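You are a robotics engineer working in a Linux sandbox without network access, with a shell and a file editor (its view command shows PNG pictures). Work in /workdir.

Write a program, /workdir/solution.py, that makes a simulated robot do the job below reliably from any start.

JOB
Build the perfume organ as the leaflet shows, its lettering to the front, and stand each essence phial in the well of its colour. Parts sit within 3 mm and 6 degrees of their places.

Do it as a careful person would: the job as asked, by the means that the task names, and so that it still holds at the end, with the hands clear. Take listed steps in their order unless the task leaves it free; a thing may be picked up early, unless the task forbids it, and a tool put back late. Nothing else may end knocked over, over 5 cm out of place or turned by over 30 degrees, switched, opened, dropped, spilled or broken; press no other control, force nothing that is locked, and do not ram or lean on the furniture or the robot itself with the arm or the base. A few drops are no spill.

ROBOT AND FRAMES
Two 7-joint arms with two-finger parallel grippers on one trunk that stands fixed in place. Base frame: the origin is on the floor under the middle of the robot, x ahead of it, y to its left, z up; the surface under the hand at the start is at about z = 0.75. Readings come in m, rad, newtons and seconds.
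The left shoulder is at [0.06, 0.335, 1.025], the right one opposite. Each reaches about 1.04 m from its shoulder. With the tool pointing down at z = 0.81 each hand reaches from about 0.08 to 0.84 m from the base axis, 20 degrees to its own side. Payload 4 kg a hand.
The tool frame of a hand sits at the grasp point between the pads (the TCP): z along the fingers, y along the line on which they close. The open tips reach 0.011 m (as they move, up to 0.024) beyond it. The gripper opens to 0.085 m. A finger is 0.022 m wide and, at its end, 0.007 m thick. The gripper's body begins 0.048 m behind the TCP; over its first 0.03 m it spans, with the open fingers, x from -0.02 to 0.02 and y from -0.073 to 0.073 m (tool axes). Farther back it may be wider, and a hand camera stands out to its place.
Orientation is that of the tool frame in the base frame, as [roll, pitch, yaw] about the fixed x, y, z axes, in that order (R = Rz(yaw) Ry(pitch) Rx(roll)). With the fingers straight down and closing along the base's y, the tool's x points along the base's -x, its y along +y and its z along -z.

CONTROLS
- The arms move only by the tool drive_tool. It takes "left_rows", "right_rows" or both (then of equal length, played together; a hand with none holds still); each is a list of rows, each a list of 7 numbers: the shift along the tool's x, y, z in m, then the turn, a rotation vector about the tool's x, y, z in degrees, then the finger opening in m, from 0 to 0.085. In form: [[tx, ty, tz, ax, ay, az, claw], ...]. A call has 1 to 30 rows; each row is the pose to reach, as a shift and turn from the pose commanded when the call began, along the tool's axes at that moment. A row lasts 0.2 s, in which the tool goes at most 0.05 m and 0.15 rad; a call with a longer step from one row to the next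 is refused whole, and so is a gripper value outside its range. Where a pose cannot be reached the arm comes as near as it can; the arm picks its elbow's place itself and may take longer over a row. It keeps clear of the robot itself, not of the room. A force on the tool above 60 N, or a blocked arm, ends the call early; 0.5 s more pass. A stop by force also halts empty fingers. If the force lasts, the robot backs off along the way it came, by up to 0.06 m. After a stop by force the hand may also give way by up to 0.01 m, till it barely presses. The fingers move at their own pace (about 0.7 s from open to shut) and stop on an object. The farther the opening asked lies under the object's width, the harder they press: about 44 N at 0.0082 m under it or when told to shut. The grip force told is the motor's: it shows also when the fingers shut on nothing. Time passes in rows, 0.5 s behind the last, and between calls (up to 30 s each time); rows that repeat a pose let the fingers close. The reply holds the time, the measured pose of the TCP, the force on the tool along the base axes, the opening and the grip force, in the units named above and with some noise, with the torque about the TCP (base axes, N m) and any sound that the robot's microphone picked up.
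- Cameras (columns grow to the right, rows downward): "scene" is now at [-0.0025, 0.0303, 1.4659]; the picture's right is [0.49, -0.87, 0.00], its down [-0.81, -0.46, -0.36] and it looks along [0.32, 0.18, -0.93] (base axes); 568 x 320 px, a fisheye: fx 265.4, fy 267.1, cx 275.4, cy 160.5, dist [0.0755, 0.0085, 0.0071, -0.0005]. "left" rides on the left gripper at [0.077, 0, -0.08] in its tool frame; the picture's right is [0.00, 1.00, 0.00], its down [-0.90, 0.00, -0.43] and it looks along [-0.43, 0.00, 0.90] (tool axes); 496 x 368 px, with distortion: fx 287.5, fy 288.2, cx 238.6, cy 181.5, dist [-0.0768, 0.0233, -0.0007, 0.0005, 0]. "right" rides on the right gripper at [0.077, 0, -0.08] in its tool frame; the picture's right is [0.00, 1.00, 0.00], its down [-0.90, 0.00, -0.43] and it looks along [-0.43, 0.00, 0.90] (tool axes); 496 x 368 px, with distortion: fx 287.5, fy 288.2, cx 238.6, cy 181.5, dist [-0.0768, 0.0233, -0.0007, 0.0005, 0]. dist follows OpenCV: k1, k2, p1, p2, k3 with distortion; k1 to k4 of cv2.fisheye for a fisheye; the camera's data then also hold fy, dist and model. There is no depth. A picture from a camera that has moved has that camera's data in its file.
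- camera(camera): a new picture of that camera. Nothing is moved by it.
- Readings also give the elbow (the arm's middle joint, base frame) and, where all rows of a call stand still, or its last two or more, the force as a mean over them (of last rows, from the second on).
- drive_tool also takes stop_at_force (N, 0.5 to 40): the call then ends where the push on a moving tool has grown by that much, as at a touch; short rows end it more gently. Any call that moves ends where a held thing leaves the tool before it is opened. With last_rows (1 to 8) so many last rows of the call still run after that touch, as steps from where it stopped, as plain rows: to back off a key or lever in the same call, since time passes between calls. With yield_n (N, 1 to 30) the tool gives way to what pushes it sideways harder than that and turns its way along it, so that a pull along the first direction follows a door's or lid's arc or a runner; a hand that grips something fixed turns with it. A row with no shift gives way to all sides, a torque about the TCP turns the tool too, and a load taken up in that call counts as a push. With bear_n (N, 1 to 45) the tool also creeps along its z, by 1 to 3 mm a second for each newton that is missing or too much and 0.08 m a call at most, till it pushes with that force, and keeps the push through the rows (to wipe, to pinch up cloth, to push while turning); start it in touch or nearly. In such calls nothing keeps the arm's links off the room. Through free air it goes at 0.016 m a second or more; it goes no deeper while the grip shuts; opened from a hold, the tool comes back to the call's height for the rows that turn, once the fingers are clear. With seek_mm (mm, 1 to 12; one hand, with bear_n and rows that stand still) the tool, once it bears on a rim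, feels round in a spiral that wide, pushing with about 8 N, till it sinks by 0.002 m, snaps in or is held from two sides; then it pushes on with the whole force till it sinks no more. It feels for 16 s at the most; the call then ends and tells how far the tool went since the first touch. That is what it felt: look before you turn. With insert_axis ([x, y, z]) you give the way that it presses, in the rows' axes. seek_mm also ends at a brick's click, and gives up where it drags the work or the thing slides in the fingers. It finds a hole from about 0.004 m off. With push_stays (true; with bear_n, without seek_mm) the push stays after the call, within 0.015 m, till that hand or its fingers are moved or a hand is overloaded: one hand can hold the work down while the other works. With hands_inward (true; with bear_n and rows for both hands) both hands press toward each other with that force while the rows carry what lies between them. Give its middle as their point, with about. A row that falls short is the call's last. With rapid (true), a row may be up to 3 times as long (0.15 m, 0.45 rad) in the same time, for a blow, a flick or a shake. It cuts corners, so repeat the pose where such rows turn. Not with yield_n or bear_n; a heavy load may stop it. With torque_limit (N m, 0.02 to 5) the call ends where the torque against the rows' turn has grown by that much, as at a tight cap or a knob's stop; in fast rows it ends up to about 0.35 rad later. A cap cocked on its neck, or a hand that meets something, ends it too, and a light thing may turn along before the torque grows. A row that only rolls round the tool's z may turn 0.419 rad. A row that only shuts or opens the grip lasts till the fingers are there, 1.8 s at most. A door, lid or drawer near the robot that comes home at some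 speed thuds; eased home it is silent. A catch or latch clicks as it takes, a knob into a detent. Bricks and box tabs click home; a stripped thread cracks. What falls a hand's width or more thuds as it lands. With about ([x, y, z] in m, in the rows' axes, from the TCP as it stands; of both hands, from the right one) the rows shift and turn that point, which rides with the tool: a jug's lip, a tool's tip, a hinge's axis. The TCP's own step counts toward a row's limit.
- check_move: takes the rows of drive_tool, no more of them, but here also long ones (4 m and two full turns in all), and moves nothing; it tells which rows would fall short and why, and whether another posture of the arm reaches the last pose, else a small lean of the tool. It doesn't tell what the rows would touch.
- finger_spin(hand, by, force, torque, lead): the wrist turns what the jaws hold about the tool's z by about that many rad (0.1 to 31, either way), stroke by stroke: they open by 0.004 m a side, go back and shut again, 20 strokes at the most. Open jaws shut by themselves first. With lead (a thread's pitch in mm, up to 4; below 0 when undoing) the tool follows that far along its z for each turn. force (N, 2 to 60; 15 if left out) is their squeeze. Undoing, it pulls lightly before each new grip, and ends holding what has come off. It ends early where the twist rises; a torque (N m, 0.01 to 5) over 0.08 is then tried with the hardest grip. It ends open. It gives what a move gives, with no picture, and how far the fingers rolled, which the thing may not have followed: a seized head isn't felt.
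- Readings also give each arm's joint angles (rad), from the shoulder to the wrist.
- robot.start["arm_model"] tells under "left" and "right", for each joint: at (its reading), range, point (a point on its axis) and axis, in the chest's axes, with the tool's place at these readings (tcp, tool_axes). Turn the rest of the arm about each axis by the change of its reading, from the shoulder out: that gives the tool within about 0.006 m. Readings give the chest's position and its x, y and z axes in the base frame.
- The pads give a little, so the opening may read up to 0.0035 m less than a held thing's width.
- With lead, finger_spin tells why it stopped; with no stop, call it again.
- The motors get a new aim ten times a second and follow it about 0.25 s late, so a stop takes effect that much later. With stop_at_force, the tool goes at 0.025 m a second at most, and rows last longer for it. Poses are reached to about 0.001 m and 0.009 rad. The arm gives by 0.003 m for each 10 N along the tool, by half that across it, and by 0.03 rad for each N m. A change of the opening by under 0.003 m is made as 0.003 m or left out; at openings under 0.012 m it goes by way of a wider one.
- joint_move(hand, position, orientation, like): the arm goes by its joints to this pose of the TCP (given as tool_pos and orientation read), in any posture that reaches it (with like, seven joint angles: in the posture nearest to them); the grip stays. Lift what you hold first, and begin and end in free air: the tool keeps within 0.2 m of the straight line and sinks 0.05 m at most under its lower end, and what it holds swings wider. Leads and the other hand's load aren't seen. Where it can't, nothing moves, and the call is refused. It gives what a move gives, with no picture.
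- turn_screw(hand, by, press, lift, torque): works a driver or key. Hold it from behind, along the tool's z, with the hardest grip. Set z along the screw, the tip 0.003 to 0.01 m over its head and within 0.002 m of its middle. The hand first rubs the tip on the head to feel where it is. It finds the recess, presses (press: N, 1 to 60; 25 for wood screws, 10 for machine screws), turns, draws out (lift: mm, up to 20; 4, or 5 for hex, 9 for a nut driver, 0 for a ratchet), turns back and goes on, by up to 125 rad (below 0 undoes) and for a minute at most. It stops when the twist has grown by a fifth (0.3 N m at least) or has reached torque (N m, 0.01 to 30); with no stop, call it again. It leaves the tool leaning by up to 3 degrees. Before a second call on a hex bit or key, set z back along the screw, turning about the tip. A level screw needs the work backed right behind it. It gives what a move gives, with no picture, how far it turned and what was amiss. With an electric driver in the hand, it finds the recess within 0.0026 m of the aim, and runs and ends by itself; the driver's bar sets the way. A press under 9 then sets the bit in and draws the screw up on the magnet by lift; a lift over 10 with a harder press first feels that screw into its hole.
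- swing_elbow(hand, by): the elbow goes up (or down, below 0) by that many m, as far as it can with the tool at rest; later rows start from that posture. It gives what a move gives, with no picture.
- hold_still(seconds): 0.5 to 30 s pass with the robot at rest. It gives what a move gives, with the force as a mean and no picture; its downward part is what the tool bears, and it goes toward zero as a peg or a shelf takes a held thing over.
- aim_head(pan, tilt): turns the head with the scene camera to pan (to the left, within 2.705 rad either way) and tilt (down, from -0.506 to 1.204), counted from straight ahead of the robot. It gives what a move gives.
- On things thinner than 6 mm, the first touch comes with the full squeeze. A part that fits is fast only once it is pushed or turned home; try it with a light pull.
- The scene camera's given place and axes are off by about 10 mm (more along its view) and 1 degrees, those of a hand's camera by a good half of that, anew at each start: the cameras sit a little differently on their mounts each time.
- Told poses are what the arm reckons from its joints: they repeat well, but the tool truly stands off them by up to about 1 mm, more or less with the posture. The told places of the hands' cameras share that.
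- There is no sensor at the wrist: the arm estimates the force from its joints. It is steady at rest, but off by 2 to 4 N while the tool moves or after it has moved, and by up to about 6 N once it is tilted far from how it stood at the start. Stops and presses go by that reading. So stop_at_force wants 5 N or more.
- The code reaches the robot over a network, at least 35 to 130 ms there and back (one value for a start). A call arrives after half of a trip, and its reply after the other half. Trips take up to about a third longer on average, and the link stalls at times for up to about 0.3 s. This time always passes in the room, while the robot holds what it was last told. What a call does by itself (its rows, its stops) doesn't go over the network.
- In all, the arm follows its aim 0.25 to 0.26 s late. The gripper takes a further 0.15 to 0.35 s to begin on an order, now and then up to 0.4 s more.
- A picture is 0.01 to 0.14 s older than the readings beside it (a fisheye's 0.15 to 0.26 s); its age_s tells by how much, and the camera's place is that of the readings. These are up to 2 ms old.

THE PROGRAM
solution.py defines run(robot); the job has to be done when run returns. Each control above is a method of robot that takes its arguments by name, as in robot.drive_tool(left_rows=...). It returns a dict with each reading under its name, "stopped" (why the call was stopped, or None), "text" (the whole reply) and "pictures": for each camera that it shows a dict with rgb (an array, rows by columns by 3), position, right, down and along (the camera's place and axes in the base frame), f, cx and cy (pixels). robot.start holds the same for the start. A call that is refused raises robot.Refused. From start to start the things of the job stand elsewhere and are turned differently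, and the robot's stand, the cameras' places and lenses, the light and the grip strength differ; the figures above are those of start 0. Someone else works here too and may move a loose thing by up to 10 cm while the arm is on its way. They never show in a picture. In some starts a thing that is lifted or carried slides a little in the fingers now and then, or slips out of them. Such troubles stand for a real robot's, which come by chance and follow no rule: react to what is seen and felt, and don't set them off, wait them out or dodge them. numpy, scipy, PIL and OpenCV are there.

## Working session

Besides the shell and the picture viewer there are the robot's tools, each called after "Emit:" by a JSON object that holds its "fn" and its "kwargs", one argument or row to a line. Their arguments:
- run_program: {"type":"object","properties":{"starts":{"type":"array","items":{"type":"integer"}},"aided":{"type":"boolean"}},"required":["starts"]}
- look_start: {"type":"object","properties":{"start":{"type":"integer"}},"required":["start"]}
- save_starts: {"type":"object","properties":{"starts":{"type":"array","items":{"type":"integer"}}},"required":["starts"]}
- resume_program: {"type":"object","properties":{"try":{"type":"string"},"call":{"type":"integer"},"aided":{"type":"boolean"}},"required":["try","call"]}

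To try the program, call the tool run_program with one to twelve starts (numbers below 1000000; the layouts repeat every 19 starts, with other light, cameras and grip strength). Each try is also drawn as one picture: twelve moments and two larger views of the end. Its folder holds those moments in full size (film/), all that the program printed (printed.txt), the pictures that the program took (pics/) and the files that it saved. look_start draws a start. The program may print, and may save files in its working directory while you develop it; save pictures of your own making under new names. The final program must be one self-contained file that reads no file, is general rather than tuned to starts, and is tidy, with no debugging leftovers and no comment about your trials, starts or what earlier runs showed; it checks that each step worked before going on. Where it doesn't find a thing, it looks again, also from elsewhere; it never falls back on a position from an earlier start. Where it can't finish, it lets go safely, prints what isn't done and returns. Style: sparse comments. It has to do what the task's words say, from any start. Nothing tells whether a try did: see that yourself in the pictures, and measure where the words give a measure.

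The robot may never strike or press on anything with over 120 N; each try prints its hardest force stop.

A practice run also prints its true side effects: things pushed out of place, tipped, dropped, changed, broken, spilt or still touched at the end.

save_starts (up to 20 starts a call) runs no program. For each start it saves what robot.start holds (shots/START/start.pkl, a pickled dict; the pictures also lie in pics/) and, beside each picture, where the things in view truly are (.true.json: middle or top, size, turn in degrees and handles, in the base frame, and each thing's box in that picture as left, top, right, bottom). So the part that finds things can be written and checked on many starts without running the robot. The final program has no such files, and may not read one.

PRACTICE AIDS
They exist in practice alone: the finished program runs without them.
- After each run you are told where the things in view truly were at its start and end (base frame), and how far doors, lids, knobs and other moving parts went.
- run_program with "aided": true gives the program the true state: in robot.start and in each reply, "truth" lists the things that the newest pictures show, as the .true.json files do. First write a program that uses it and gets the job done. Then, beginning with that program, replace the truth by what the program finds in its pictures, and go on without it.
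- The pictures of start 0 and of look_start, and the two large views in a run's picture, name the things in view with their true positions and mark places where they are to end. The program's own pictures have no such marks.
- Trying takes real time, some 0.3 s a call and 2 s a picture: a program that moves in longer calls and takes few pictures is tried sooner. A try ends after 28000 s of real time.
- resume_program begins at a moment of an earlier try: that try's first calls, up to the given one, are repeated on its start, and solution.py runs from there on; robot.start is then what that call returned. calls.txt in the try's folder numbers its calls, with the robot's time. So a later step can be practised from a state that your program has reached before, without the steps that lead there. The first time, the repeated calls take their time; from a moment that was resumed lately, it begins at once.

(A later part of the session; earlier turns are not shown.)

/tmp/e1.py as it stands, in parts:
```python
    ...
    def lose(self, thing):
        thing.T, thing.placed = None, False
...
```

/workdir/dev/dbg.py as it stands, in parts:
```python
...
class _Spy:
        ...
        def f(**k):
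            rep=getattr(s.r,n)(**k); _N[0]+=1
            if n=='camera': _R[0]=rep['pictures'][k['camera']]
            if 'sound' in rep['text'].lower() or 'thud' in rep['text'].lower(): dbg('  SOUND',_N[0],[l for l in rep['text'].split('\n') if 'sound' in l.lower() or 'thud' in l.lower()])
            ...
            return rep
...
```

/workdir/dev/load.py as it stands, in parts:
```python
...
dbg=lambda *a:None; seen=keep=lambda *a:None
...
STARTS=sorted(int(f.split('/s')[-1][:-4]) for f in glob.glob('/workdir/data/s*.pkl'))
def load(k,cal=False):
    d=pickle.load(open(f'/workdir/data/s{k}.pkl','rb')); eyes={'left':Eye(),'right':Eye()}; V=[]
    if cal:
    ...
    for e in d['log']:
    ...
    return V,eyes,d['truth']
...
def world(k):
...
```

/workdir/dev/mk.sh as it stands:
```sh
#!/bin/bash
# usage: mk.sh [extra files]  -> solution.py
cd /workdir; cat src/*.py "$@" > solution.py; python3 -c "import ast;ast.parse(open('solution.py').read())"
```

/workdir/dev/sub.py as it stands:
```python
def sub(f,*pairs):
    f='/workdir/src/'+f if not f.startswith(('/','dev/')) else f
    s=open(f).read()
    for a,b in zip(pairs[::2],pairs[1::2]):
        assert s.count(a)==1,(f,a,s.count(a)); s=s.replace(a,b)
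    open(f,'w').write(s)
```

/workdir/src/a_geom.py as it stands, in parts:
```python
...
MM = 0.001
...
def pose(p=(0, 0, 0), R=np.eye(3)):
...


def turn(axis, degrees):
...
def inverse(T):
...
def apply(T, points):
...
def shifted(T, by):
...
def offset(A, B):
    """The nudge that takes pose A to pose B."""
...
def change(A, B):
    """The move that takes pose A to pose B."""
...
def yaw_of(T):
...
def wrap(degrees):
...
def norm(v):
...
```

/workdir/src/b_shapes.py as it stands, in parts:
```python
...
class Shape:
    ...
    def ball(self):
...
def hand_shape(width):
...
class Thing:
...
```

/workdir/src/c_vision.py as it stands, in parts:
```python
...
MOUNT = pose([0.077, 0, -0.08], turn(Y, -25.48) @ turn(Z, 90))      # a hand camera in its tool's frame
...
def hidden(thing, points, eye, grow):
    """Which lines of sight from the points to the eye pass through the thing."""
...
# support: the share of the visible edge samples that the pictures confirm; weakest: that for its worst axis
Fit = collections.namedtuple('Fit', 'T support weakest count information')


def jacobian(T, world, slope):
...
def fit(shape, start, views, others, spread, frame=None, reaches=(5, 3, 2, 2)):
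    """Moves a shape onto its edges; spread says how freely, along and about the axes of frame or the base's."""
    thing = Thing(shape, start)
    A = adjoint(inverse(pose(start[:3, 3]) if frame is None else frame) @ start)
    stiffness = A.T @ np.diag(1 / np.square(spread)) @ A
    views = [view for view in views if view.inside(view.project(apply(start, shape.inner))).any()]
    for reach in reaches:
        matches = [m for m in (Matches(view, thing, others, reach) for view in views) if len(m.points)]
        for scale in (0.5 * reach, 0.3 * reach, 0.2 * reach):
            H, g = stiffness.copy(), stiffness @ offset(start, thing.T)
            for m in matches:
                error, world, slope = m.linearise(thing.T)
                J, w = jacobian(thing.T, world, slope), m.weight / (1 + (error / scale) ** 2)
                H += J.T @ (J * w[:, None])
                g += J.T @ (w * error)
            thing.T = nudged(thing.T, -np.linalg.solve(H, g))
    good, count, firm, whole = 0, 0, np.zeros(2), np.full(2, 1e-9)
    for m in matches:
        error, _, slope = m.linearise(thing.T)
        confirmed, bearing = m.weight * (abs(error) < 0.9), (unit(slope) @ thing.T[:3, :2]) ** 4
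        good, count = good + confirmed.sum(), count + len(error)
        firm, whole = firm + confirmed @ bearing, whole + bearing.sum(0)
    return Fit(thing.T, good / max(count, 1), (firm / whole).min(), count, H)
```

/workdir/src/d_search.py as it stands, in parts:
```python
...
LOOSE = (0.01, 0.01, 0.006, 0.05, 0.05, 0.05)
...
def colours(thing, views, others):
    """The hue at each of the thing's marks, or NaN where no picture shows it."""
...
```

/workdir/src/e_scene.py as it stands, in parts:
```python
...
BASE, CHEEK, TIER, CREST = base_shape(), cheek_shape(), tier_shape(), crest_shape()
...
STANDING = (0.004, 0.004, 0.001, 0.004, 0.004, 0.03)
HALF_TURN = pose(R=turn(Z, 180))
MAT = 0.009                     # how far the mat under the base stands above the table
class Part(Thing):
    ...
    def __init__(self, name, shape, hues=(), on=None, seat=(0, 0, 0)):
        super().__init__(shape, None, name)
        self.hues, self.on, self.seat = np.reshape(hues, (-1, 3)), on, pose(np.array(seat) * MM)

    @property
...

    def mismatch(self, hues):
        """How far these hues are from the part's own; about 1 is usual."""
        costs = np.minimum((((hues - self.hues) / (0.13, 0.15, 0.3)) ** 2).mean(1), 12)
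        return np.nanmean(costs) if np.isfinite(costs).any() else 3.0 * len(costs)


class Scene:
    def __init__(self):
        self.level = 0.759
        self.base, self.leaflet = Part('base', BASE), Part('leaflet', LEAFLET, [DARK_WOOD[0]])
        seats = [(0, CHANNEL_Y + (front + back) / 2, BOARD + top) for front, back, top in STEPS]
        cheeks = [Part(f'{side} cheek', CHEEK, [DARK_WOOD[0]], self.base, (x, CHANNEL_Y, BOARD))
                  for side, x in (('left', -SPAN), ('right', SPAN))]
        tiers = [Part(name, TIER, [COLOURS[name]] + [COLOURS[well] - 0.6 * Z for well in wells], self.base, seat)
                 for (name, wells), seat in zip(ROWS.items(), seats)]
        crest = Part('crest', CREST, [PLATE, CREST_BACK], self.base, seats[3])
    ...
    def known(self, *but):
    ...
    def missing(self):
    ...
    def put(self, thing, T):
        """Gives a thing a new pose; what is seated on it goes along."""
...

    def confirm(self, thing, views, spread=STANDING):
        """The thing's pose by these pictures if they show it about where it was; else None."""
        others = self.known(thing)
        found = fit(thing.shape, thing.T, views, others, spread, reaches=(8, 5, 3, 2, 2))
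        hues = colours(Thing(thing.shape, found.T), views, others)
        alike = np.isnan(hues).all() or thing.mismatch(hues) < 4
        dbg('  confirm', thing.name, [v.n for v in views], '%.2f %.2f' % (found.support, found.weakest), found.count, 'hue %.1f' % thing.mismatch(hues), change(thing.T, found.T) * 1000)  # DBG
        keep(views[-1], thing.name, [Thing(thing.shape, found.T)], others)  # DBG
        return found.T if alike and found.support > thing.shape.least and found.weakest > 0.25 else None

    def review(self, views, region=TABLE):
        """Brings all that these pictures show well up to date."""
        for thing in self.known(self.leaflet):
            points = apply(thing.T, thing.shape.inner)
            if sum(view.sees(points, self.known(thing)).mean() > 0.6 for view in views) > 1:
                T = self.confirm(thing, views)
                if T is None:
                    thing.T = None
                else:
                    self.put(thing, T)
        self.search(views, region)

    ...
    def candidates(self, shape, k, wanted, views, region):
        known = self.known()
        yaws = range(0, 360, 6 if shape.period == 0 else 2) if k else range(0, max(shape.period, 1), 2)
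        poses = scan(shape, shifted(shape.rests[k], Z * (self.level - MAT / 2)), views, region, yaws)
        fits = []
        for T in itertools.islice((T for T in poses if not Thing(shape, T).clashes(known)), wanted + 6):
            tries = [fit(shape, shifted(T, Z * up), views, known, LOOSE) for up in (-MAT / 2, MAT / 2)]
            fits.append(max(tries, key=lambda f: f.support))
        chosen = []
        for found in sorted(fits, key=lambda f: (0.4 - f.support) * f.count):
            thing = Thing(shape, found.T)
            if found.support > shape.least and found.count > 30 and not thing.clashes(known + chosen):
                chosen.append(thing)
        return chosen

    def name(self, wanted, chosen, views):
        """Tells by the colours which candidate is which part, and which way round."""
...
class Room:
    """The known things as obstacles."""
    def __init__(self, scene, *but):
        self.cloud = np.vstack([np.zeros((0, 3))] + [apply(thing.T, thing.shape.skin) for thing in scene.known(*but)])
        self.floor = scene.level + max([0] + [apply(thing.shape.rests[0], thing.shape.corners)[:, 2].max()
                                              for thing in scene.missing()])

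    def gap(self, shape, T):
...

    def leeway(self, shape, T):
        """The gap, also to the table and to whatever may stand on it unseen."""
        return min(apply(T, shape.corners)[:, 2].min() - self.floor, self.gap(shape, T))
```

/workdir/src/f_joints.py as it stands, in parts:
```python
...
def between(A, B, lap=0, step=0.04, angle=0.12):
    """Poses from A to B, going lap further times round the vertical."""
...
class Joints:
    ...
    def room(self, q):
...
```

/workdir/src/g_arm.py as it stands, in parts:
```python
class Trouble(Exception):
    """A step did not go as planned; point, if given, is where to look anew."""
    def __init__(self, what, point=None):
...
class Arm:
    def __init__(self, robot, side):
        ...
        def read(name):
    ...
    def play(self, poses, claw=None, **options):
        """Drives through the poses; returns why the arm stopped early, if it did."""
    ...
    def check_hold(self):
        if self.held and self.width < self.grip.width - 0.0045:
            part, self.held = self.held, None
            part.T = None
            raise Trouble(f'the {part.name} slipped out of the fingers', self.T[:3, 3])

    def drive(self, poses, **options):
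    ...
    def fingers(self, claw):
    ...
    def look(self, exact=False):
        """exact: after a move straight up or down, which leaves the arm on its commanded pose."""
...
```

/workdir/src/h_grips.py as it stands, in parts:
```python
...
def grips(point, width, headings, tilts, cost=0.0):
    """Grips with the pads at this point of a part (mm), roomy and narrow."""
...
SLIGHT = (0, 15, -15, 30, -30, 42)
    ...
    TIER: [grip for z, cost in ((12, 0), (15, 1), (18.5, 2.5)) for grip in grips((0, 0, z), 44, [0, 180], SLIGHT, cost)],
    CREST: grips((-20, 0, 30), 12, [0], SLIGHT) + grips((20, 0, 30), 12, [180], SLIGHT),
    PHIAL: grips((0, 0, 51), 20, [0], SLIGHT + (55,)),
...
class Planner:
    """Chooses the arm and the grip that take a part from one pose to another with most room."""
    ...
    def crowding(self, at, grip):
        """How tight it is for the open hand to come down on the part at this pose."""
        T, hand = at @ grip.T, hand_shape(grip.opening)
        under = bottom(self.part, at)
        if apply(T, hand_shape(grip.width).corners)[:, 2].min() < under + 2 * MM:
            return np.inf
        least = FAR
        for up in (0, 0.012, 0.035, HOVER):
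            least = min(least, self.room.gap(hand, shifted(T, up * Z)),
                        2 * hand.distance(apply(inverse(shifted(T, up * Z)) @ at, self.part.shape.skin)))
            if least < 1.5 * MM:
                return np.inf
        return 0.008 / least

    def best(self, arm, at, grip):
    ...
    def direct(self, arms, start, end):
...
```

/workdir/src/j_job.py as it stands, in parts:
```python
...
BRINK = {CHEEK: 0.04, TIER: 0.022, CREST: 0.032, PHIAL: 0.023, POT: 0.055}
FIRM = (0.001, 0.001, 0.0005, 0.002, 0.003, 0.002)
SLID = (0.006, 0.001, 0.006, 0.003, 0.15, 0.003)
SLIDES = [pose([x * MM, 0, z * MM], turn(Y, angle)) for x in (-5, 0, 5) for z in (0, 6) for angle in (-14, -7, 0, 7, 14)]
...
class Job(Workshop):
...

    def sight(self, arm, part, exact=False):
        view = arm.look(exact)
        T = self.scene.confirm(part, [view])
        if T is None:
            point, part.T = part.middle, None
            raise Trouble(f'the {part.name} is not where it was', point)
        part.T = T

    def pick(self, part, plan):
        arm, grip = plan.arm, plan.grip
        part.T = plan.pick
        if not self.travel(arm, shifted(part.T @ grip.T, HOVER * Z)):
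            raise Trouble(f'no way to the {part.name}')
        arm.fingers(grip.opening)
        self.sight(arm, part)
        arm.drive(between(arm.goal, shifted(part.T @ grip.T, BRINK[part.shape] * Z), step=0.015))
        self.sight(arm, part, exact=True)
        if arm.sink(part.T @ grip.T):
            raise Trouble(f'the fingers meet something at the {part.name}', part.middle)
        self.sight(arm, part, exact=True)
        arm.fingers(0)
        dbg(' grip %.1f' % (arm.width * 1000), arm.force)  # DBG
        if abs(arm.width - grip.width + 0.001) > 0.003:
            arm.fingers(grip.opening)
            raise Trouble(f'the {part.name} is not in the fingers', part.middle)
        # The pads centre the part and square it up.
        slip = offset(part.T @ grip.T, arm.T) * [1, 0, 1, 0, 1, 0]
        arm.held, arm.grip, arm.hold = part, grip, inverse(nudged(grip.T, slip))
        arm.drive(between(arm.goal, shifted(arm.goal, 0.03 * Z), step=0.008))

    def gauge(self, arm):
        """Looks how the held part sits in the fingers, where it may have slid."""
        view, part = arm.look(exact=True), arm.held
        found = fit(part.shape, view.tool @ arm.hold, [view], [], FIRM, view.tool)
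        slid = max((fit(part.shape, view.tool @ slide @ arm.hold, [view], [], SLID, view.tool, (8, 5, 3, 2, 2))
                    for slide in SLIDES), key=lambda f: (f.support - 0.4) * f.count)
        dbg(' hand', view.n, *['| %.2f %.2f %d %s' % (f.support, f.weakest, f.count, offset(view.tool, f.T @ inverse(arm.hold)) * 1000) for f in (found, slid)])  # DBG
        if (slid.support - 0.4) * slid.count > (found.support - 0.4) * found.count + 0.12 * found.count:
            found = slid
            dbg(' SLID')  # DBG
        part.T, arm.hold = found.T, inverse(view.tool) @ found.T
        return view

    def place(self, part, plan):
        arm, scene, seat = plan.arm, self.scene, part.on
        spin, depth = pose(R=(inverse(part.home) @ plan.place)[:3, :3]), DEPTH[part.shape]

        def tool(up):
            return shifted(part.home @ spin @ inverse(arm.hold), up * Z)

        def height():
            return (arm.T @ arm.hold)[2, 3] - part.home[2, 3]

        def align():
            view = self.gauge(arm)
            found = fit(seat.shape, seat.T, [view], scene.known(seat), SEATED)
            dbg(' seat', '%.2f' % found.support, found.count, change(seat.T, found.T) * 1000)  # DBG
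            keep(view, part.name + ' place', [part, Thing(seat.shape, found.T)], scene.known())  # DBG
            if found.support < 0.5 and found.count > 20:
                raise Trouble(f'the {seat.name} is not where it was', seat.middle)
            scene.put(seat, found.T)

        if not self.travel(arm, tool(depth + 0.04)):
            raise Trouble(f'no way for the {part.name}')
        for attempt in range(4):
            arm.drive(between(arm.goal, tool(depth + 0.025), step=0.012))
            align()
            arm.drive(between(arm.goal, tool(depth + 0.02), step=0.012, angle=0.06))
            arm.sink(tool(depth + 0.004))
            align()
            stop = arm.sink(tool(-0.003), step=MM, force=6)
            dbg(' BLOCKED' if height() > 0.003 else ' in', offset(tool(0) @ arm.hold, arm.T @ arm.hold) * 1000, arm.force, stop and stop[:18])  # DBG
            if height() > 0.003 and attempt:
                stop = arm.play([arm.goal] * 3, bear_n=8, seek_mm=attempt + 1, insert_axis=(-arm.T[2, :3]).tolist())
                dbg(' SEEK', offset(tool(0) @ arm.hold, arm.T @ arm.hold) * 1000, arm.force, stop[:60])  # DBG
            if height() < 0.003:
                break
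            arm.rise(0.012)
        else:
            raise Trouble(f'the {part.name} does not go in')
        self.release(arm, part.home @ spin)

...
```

View /workdir/v/a.png

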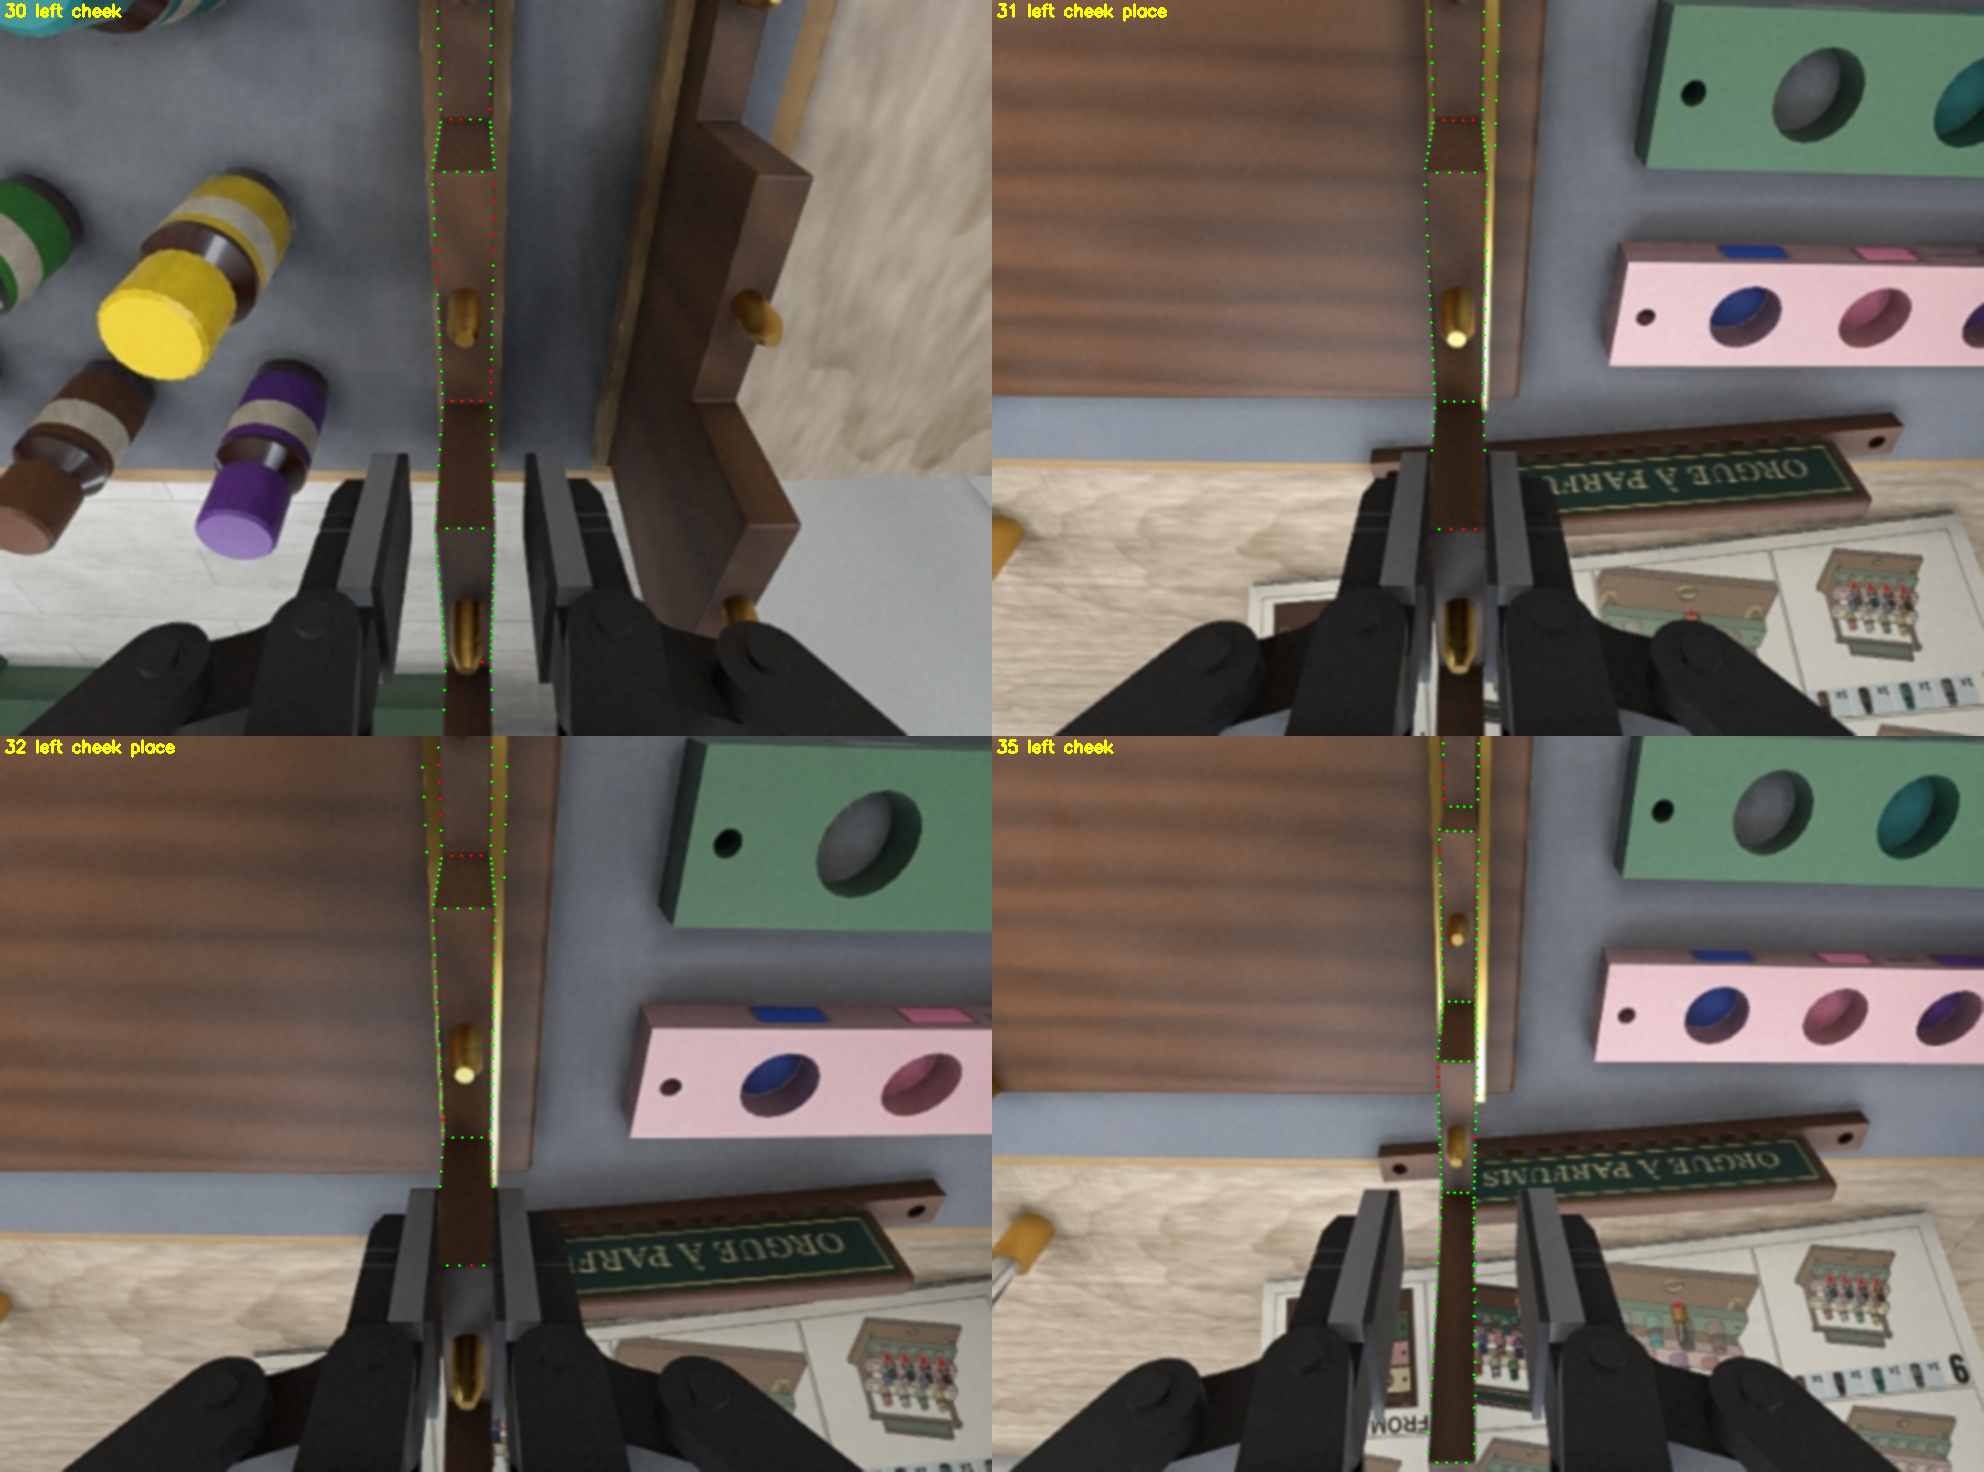

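```bash
cd /workdir && cat > /tmp/e2.py <<'E'
exec(open('/workdir/dev/sub.py').read())
sub('c_vision.py',
'''    return Fit(thing.T, good / max(count, 1), (firm / whole).min(), count, H)
''','''    return Fit(thing.T, good / max(count, 1), (firm / whole).min(), count, H)


def merit(found):
    return (found.support - 0.4) * found.count


def refit(shape, T, views, others, firm, loose, guesses, frame=None):
    """The fit close to T, unless one of the other guesses leads to a plainly better one."""
    kept = fit(shape, T, views, others, firm, frame, WIDE)
    if kept.support > 0.75 and kept.weakest > 0.45:
        return kept
    other = max((fit(shape, guess, views, others, loose, frame, WIDE) for guess in guesses), key=merit)
    dbg('   refit', *['| %.2f %.2f %d %s' % (f.support, f.weakest, f.count, offset(T, f.T) * 1000) for f in (kept, other)])  # DBG
    gain = max(other.support - kept.support, (other.weakest - kept.weakest) / 2.5)
    return other if other.support > max(0.65, kept.support) and gain > 0.2 else kept
''',
'''Fit = collections.namedtuple('Fit', 'T support weakest count information')
''','''Fit = collections.namedtuple('Fit', 'T support weakest count information')
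WIDE = (8, 5, 3, 2, 2)
''')
sub('e_scene.py',
'''        super().__init__(shape, None, name)
''','''        super().__init__(shape, None, name)
        self.last = None        # where it stood before it went missing
''',
'''    def mismatch(self''','''    def lose(self):
        self.T, self.last = None, self.T

    def mismatch(self''',
'''        found = fit(thing.shape, thing.T, views, others, spread, reaches=(8, 5, 3, 2, 2))
        hues = colours(Thing(thing.shape, found.T), views, others)
        alike = np.isnan(hues).all() or thing.mismatch(hues) < 4
''','''        found = refit(thing.shape, thing.T, views, others, STANDING, LOOSE, askew(thing))
        hues = colours(Thing(thing.shape, found.T), views, others)
        nearest = min(other.mismatch(hues) for other in self.things if other.shape is thing.shape)
        alike = np.isnan(hues).all() or thing.mismatch(hues) < min(nearest + 1.5, 7)
''',
"def confirm(self, thing, views, spread=STANDING):","def confirm(self, thing, views):",
"found.support > thing.shape.least and found.weakest > 0.25 else None","found.support > 0.8 * thing.shape.least and found.weakest > 0.22 else None",
'''                    thing.T = None
''','''                    thing.lose()
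''',
'''            fits.append(max(tries, key=lambda f: f.support))
''','''            found = max(tries, key=lambda f: f.support)
            rest = shape.rests[k][:3, :3]
            flat = turn(Z, yaw_of(found.T[:3, :3] @ rest.T)) @ rest
            flat = fit(shape, pose(Thing(shape, found.T).middle - flat @ shape.ball[0], flat), views, known, FLAT)
            fits.append(flat if flat.support > found.support - 0.05 else found)
''',
"sorted(fits, key=lambda f: (0.4 - f.support) * f.count)","sorted(fits, key=merit, reverse=True)",
'''HALF_TURN =''','''FLAT = (0.004, 0.004, 0.003, 0.0005, 0.0005, 0.03)
HALF_TURN =''',
'''class Scene:
''','''def askew(thing):
    """Poses near the thing's own, with one end or side raised."""
    size = np.ptp(thing.shape.corners, axis=0)
    turns = [turn(axis, sign * min(np.degrees(0.01 / length), 8)) for axis, length in ((X, size[1]), (Y, size[0]))
             for sign in (-1, 1)]
    return [thing.T] + [shifted(thing.T @ pose(R=R), up * Z) for R in turns for up in (0, 0.005)]


class Scene:
''',
'''        self.cloud = np.vstack([np.zeros((0, 3))] + [apply(thing.T, thing.shape.skin) for thing in scene.known(*but)])
''','''        self.things = scene.known(*but) + [Thing(thing.shape, thing.last) for thing in scene.missing() if thing.last is not None]
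        self.cloud = np.vstack([np.zeros((0, 3))] + [apply(thing.T, thing.shape.skin) for thing in self.things])
''',
'''    def leeway(self''','''    def screened(self, points, T):
        """The share of the points that something hides from the camera of a hand at pose T."""
        eye = apply(T, MOUNT[:3, 3])
        near = [thing for thing in self.things if norm(thing.middle - eye) < thing.shape.ball[1] + 0.2]
        return np.any([np.zeros(len(points))] + [hidden(thing, points, eye, 2 * MM) for thing in near], 0).mean()

    def leeway(self''')
sub('g_arm.py',"            part.T = None\n","            part.T = part.last = None\n")
sub('h_grips.py',
"        return 0.008 / least\n",
"""        raised = shifted(at, 0.016 * Z)
        return 0.008 / least + 12 * self.room.screened(apply(raised, self.part.shape.inner), raised @ grip.T)
""",
"grips((-20, 0, 30), 12, [0], SLIGHT) + grips((20, 0, 30), 12, [180], SLIGHT)","grips((4, 0, 30), 12, [0], SLIGHT) + grips((-4, 0, 30), 12, [180], SLIGHT)")
sub('j_job.py',
"FIRM = (0.001, 0.001, 0.0005, 0.002, 0.003, 0.002)","FIRM = (0.001, 0.001, 0.001, 0.002, 0.006, 0.002)",
'''    def sight(self, arm, part, exact=False):
        view = arm.look(exact)
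        T = self.scene.confirm(part, [view])
        if T is None:
            point, part.T = part.middle, None
            raise Trouble(f'the {part.name} is not where it was', point)
        part.T = T
''','''    def sight(self, arm, part, earlier=()):
        """Looks whether the part is still there and measures it anew; returns the pictures that agree on it."""
        views = [arm.look(exact=bool(earlier))]
        T = self.scene.confirm(part, views)
        if T is None:
            point = part.middle
            part.lose()
            raise Trouble(f'the {part.name} is not where it was', point)
        if earlier and norm(change(part.T, T)[:2]) < 2 * MM:
            views += earlier
            T = fit(part.shape, part.T, views, self.scene.known(part), STANDING).T
        part.T = T
        return views
''',
'''        self.sight(arm, part)
        arm.drive(between(arm.goal, shifted(part.T @ grip.T, BRINK[part.shape] * Z), step=0.015))
        self.sight(arm, part, exact=True)
''','''        views = self.sight(arm, part)
        arm.drive(between(arm.goal, shifted(part.T @ grip.T, BRINK[part.shape] * Z), step=0.015))
        views = self.sight(arm, part, views)
''',
'''        self.sight(arm, part, exact=True)
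        arm.fingers(0)
''','''        self.sight(arm, part, views)
        arm.fingers(0)
''',
'''        found = fit(part.shape, view.tool @ arm.hold, [view], [], FIRM, view.tool)
        slid = max((fit(part.shape, view.tool @ slide @ arm.hold, [view], [], SLID, view.tool, (8, 5, 3, 2, 2))
                    for slide in SLIDES), key=lambda f: (f.support - 0.4) * f.count)
        dbg(' hand', view.n, *['| %.2f %.2f %d %s' % (f.support, f.weakest, f.count, offset(view.tool, f.T @ inverse(arm.hold)) * 1000) for f in (found, slid)])  # DBG
        if (slid.support - 0.4) * slid.count > (found.support - 0.4) * found.count + 0.12 * found.count:
            found = slid
            dbg(' SLID')  # DBG
''','''        found = refit(part.shape, view.tool @ arm.hold, [view], self.scene.known(part), FIRM, SLID,
                      [view.tool @ slide @ arm.hold for slide in SLIDES], view.tool)
        d = offset(view.tool, found.T @ inverse(arm.hold)) * 1000  # DBG
        dbg(' SLID' if norm(d[:3]) > 2 or abs(d[4]) > 20 else ' hand', view.n, '%.2f %.2f %d %s' % (found.support, found.weakest, found.count, d))  # DBG
''',
'''            scene.put(seat, found.T)
''','''            scene.put(seat, found.T)
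            if min(room.gap(hand_shape(arm.grip.opening), tool(up)) for up in (0, depth, 0.03)) < 0.5 * MM:
                raise Trouble(f'the {part.name} has slid too far in the fingers')
''',
'''        def tool(up):
''','''        room = Room(scene, part)

        def tool(up):
''',
'''DEPTH[part.shape]

        room''','''DEPTH[part.shape]
        room''',
"            if height() > 0.003 and attempt:\n                stop = arm.play([arm.goal] * 3, bear_n=8, seek_mm=attempt + 1,",
"            if height() > 0.003 and (attempt or part.shape not in (TIER, CREST)):\n                stop = arm.play([arm.goal] * 3, bear_n=6, seek_mm=2,")
E
python3 /tmp/e2.py && cat > dev/t_plan.py <<'E'
exec(open('dev/load.py').read())
class R_: pass
for k in [int(a) for a in sys.argv[1:]] or STARTS:
    S=world(k); rb=R_(); rb.start=pickle.load(open(f'shots/{k%19}/start.pkl','rb')); arms=[Arm(rb,'right'),Arm(rb,'left')]; o=[]; t0=time.time()
    for p in S.parts:
        if p.T is None: o.append(p.name+':?'); p.T=p.home; continue
        b=Planner(S,p).direct(arms,p.T,p.home)
        if b:
            T=inverse(S.base.T)@b.place@b.grip.T; tilt=np.degrees(np.arcsin(-b.grip.T[2,0]))
            o.append('%s%s%d@%d/%.0f%s'%(p.name[:2],b.arm.side[0].upper(),round(tilt),round(wrap(yaw_of(T)+180)/30),b.cost,'n' if b.grip.opening-b.grip.width<.01 else ''))
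        else: o.append(p.name.upper()+':NONE')
        p.T=p.home
    print(k,'%.0fs'%(time.time()-t0),*o,flush=True)
E
(OMP_NUM_THREADS=1 python3 dev/t_plan.py 19 39 22 42 &  OMP_NUM_THREADS=1 python3 dev/t_plan.py 44 46 30 48; wait)
```

```text
44 4s leR12@3/3 riR12@3/2 grL0@0/2 piL0@0/4 crL0@0/1 crL15@-6/2 yeR0@3/2 grR0@3/2 whR0@3/2 orR0@3/2 reR0@3/1 puR0@3/1 piR0@3/1 blR0@3/1 brR0@3/2 blR0@3/1 teR0@3/1 grR0@3/1 stR0@3/3
19 12s leR12@3/3 riR12@3/2 grL0@-6/1 piL0@-6/2 crR0@0/4 crL0@-6/2 yeL15@3/3 grR15@3/2 whL0@3/2 orR0@3/2 reL0@3/2 puR0@3/2 piR0@3/2 blR0@3/2 brR0@3/2 blR0@3/2 teR0@3/2 grR0@3/2 stR0@3/3
39 5s leR12@3/2 riR12@3/2 grL0@-6/2 piL0@-6/4 crL0@0/1 crL0@-6/1 yeR0@3/2 grR0@3/2 whR0@3/2 orR0@3/2 reR0@3/1 puR0@3/1 piR0@3/1 blR0@3/1 brR0@3/1 blR0@3/1 teR0@3/1 grR0@3/2 stR0@3/2
46 16s leR20@3/4 riR12@3/2 grL0@-6/6 piL0@-6/1 crL0@-6/1 crL0@-6/2 yeL15@3/4 grL15@3/3 whL0@3/2 orR15@3/3 reL0@3/2 puR-15@-3/2 piR-15@-3/2 blR0@3/2 brR-15@-3/2 blR-15@-3/2 teR0@3/2 grR0@3/2 stL0@3/2
30 5s leR12@3/2 riR12@3/2 grL0@0/2 piL0@0/4 crL0@0/1 crL0@0/2 yeR0@3/2 grR0@3/2 whR0@3/2 orR0@3/2 reR0@3/1 puR0@3/1 piR0@3/1 blR0@3/1 brR0@3/1 blR0@3/1 teR0@3/1 grR0@3/1 stR0@3/2
22 18s leR12@3/2 riR20@3/5 grL0@-6/2 piL0@-6/4 crL0@-6/1 crL0@-6/2 yeR15@3/2 grR15@3/3 whL15@3/3 orL0@3/5 reL0@3/2 puR-15@-3/2 piR-15@-3/3 blR-15@-3/4 brR0@3/2 blR0@3/2 teR-15@-3/2 grR-15@-3/3 stR0@3/2
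48 15s leL30@3/6 riR12@3/2 grL0@-6/1 piL0@-6/4 crL0@0/2 crL0@-6/2 yeL15@3/3 grL15@3/3 whL0@3/2 orL0@3/2 reL0@3/2 puL-15@-3/3 piL0@3/2 blR-15@-3/2 brL-15@-3/2 blL0@3/2 teR-15@-3/2 grR0@3/2 stL0@3/2
42 12s leR12@3/2 riR12@3/2 grL0@-6/1 piL0@-6/1 crR0@0/3 CREST:NONE yeR15@3/2 grR0@3/2 whL0@3/2 orL0@3/2 reL0@3/2 puR0@3/2 piR0@3/2 blR0@3/2 brR0@3/2 blR0@3/2 teR0@3/2 grL0@3/2 stR0@3/3
```

```bash
cd /workdir && sed -i 's/grips((4, 0, 30), 12, \[0\], SLIGHT) + grips((-4, 0, 30), 12/grips((-32, 0, 30), 12, [0], SLIGHT) + grips((32, 0, 30), 12/' src/h_grips.py && dev/mk.sh dev/dbg.py && cat > dev/sum.sh <<'E'
#!/bin/bash
# sum.sh run-prefix : the eventful lines of each log
for d in /workdir/runs/$1*; do echo "== $(basename $d)"; awk '/ call [0-9]+$/ {cur=$0; shown=0; next} /BLOCKED|SEEK|SLID|TROUBLE|SOUND|sweep|refit|Traceback|Error|NOTE/ { if(!shown){print cur; shown=1}; print }' $d/log.txt | cut -c1-${2:-150}; done
E
chmod +x dev/sum.sh
```

```text
(no output)
```

Emit:
{"fn": "run_program", "kwargs": {
  "starts": [19,20,21,24]
}}

```text
start 19: the program ran to its end; ended at 857 s after 491 calls; force stops 0; side effects: none; picture: runs/015_start19/film.png
truly, at the start (base frame, m): organ base middle [0.388, 0.1, 0.77], turned -90.0 degrees; stepped cheek middle [0.476, -0.218, 0.845], turned -180.0 degrees; stepped cheek middle [0.528, -0.218, 0.845], turned -180.0 degrees; green tier middle [0.379, 0.39, 0.767], turned -90.0 degrees; brown essence phial middle [0.361, -0.272, 0.788], turned -69.0 degrees; black essence phial middle [0.303, -0.213, 0.788], turned -134.0 degrees; teal essence phial middle [0.419, -0.154, 0.788], turned -43.0 degrees; grey essence phial middle [0.361, -0.095, 0.788], turned -108.0 degrees; pink tier middle [0.455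, 0.39, 0.767], turned -90.0 degrees; red essence phial middle [0.303, -0.095, 0.788], turned -160.0 degrees; purple essence phial middle [0.419, -0.272, 0.788], turned -17.0 degrees; pink essence phial middle [0.361, -0.154, 0.788], turned -95.0 degrees; blue essence phial middle [0.313, -0.26, 0.788], turned 116.0 degrees; cream tier middle [0.239, 0.363, 0.764], turned -91.0 degrees; yellow essence phial middle [0.419, -0.213, 0.788], turned -30.0 degrees; green essence phial middle [0.361, -0.213, 0.788], turned -82.0 degrees
truly, at the end (base frame, m): organ base middle [0.388, 0.1, 0.77], turned -90.0 degrees; stepped cheek middle [0.408, 0.212, 0.859], turned -90.0 degrees; stepped cheek middle [0.409, -0.012, 0.859], turned -90.0 degrees; green tier middle [0.351, 0.099, 0.801], turned -90.0 degrees; brown essence phial middle [0.351, 0.175, 0.826], turned 52.0 degrees; black essence phial middle [0.351, 0.125, 0.826], turned -14.0 degrees; teal essence phial middle [0.351, 0.074, 0.826], turned 83.0 degrees; grey essence phial middle [0.351, 0.025, 0.826], turned 97.0 degrees; pink tier middle [0.4, 0.1, 0.833], turned -90.0 degrees; red essence phial middle [0.4, 0.175, 0.858], turned 46.0 degrees; purple essence phial middle [0.4, 0.124, 0.858], turned 105.0 degrees; pink essence phial middle [0.4, 0.075, 0.858], turned 114.0 degrees; blue essence phial middle [0.4, 0.024, 0.858], turned -29.0 degrees; cream tier middle [0.447, 0.101, 0.865], turned -90.0 degrees; yellow essence phial middle [0.446, 0.176, 0.89], turned 121.0 degrees; green essence phial middle [0.447, 0.126, 0.89], turned 37.0 degrees
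no way for the yellow phial
the yellow phial is not where it was
calls 491 sim 857.2 pics 153 real 463

start 20: the program ran to its end; ended at 730 s after 444 calls; force stops 0; side effects: none; picture: runs/015_start20/film.png
truly, at the start (base frame, m): organ base middle [0.469, -0.009, 0.77], turned 83.0 degrees; stepped cheek middle [0.506, -0.324, 0.845], turned 180.0 degrees; stepped cheek middle [0.558, -0.324, 0.845], turned 180.0 degrees; green tier middle [0.41, 0.284, 0.767], turned -90.0 degrees; brown essence phial middle [0.391, -0.378, 0.788], turned -69.0 degrees; black essence phial middle [0.333, -0.319, 0.788], turned -134.0 degrees; teal essence phial middle [0.449, -0.26, 0.788], turned -43.0 degrees; grey essence phial middle [0.4, -0.208, 0.788], turned 140.0 degrees; pink tier middle [0.486, 0.284, 0.767], turned -90.0 degrees; red essence phial middle [0.333, -0.201, 0.788], turned -160.0 degrees; purple essence phial middle [0.449, -0.378, 0.788], turned -17.0 degrees; pink essence phial middle [0.391, -0.26, 0.788], turned -95.0 degrees; blue essence phial middle [0.333, -0.378, 0.788], turned -121.0 degrees; cream tier middle [0.334, 0.284, 0.767], turned -90.0 degrees; yellow essence phial middle [0.452, -0.306, 0.788], turned 68.0 degrees; green essence phial middle [0.391, -0.319, 0.788], turned -82.0 degrees
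truly, at the end (base frame, m): organ base middle [0.469, -0.009, 0.77], turned 83.0 degrees; stepped cheek middle [0.436, -0.118, 0.859], turned 83.0 degrees; stepped cheek middle [0.461, 0.105, 0.859], turned 84.0 degrees; green tier middle [0.505, -0.014, 0.801], turned 84.0 degrees; brown essence phial middle [0.497, -0.089, 0.826], turned -105.0 degrees; black essence phial middle [0.503, -0.039, 0.826], turned -170.0 degrees; teal essence phial middle [0.508, 0.011, 0.826], turned -104.0 degrees; grey essence phial middle [0.514, 0.061, 0.826], turned 99.0 degrees; pink tier middle [0.457, -0.007, 0.833], turned 84.0 degrees; red essence phial middle [0.45, -0.081, 0.858], turned -171.0 degrees; purple essence phial middle [0.455, -0.031, 0.858], turned -51.0 degrees; pink essence phial middle [0.46, 0.017, 0.858], turned -138.0 degrees; blue essence phial middle [0.466, 0.067, 0.858], turned -172.0 degrees; cream tier middle [0.409, -0.002, 0.865], turned 84.0 degrees; name crest middle [0.376, 0.001, 0.956], turned 84.0 degrees; strip holder middle [0.556, -0.02, 0.805], turned 78.0 degrees
the right arm stopped: fell short
calls 444 sim 730.1 pics 144 real 431

start 21: the program ran to its end; ended at 745 s after 403 calls; force stops 0; side effects: none; picture: runs/015_start21/film.png
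truly, at the start (base frame, m): organ base middle [0.388, 0.052, 0.77], turned -89.0 degrees; stepped cheek middle [0.482, -0.264, 0.845], turned -179.0 degrees; stepped cheek middle [0.534, -0.263, 0.845], turned -179.0 degrees; green tier middle [0.373, 0.342, 0.767], turned -89.0 degrees; brown essence phial middle [0.371, -0.33, 0.788], turned 118.0 degrees; black essence phial middle [0.309, -0.262, 0.788], turned -133.0 degrees; teal essence phial middle [0.424, -0.201, 0.788], turned -42.0 degrees; grey essence phial middle [0.374, -0.141, 0.788], turned -133.0 degrees; pink tier middle [0.449, 0.344, 0.767], turned -89.0 degrees; red essence phial middle [0.307, -0.144, 0.788], turned -159.0 degrees; purple essence phial middle [0.427, -0.319, 0.788], turned -16.0 degrees; pink essence phial middle [0.366, -0.202, 0.788], turned -94.0 degrees; blue essence phial middle [0.311, -0.321, 0.788], turned -120.0 degrees; cream tier middle [0.237, 0.344, 0.765], turned 84.0 degrees; yellow essence phial middle [0.425, -0.26, 0.788], turned -29.0 degrees; green essence phial middle [0.367, -0.261, 0.788], turned -81.0 degrees
truly, at the end (base frame, m): organ base middle [0.388, 0.052, 0.77], turned -89.0 degrees; stepped cheek middle [0.406, 0.165, 0.859], turned -89.0 degrees; stepped cheek middle [0.411, -0.059, 0.859], turned -89.0 degrees; green tier middle [0.351, 0.051, 0.801], turned -89.0 degrees; brown essence phial middle [0.371, -0.33, 0.788], turned 118.0 degrees; black essence phial middle [0.309, -0.262, 0.788], turned -133.0 degrees; teal essence phial middle [0.424, -0.201, 0.788], turned -42.0 degrees; grey essence phial middle [0.374, -0.141, 0.788], turned -133.0 degrees; pink tier middle [0.4, 0.053, 0.833], turned -89.0 degrees; red essence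 phial middle [0.307, -0.144, 0.788], turned -159.0 degrees; purple essence phial middle [0.427, -0.319, 0.788], turned -16.0 degrees; pink essence phial middle [0.366, -0.202, 0.788], turned -94.0 degrees; blue essence phial middle [0.311, -0.321, 0.788], turned -120.0 degrees; cream tier middle [0.237, 0.344, 0.765], turned 84.0 degrees; yellow essence phial middle [0.425, -0.26, 0.788], turned -29.0 degrees; green essence phial middle [0.367, -0.261, 0.788], turned -81.0 degrees
the green tier is not where it was
the pink tier slipped out of the fingers
Not done: the pink tier is not in its place
calls 403 sim 745.3 pics 160 real 439

start 24: the program ran to its end; ended at 657 s after 352 calls; force stops 0; side effects: none; picture: runs/015_start24/film.png
truly, at the start (base frame, m): organ base middle [0.488, 0.1, 0.77], turned -90.0 degrees; stepped cheek middle [0.576, -0.218, 0.845], turned 180.0 degrees; stepped cheek middle [0.628, -0.218, 0.845], turned 180.0 degrees; green tier middle [0.479, 0.39, 0.767], turned -90.0 degrees; brown essence phial middle [0.461, -0.272, 0.788], turned -69.0 degrees; black essence phial middle [0.393, -0.203, 0.788], turned -111.0 degrees; teal essence phial middle [0.519, -0.154, 0.788], turned -43.0 degrees; grey essence phial middle [0.461, -0.095, 0.788], turned -108.0 degrees; pink tier middle [0.555, 0.39, 0.767], turned -90.0 degrees; red essence phial middle [0.403, -0.095, 0.788], turned -160.0 degrees; purple essence phial middle [0.519, -0.272, 0.788], turned -17.0 degrees; pink essence phial middle [0.461, -0.154, 0.788], turned -95.0 degrees; blue essence phial middle [0.403, -0.272, 0.788], turned -121.0 degrees; cream tier middle [0.403, 0.39, 0.767], turned -90.0 degrees; yellow essence phial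 middle [0.519, -0.213, 0.788], turned -30.0 degrees; green essence phial middle [0.461, -0.213, 0.788], turned -82.0 degrees
truly, at the end (base frame, m): organ base middle [0.488, 0.1, 0.77], turned -90.0 degrees; stepped cheek middle [0.508, -0.012, 0.859], turned -90.0 degrees; stepped cheek middle [0.509, 0.212, 0.859], turned -90.0 degrees; green tier middle [0.451, 0.099, 0.801], turned -90.0 degrees; brown essence phial middle [0.461, -0.272, 0.788], turned -69.0 degrees; black essence phial middle [0.393, -0.203, 0.788], turned -111.0 degrees; teal essence phial middle [0.519, -0.154, 0.788], turned -43.0 degrees; grey essence phial middle [0.461, -0.095, 0.788], turned -108.0 degrees; pink tier middle [0.5, 0.1, 0.833], turned -90.0 degrees; red essence phial middle [0.403, -0.095, 0.788], turned -160.0 degrees; purple essence phial middle [0.519, -0.272, 0.788], turned -17.0 degrees; pink essence phial middle [0.461, -0.154, 0.788], turned -95.0 degrees; blue essence phial middle [0.403, -0.272, 0.788], turned -121.0 degrees; cream tier middle [0.548, 0.099, 0.865], turned -90.0 degrees; yellow essence phial middle [0.548, 0.173, 0.89], turned 0.0 degrees; green essence phial middle [0.548, 0.125, 0.89], turned 63.0 degrees
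no way for the yellow phial
no way for the green phial
no way for the orange phial
the orange phial is not where it was
the orange phial is not where it was
the orange phial is not where it was
Not done: the orange phial is not in its place
calls 352 sim 657.3 pics 110 real 364
```

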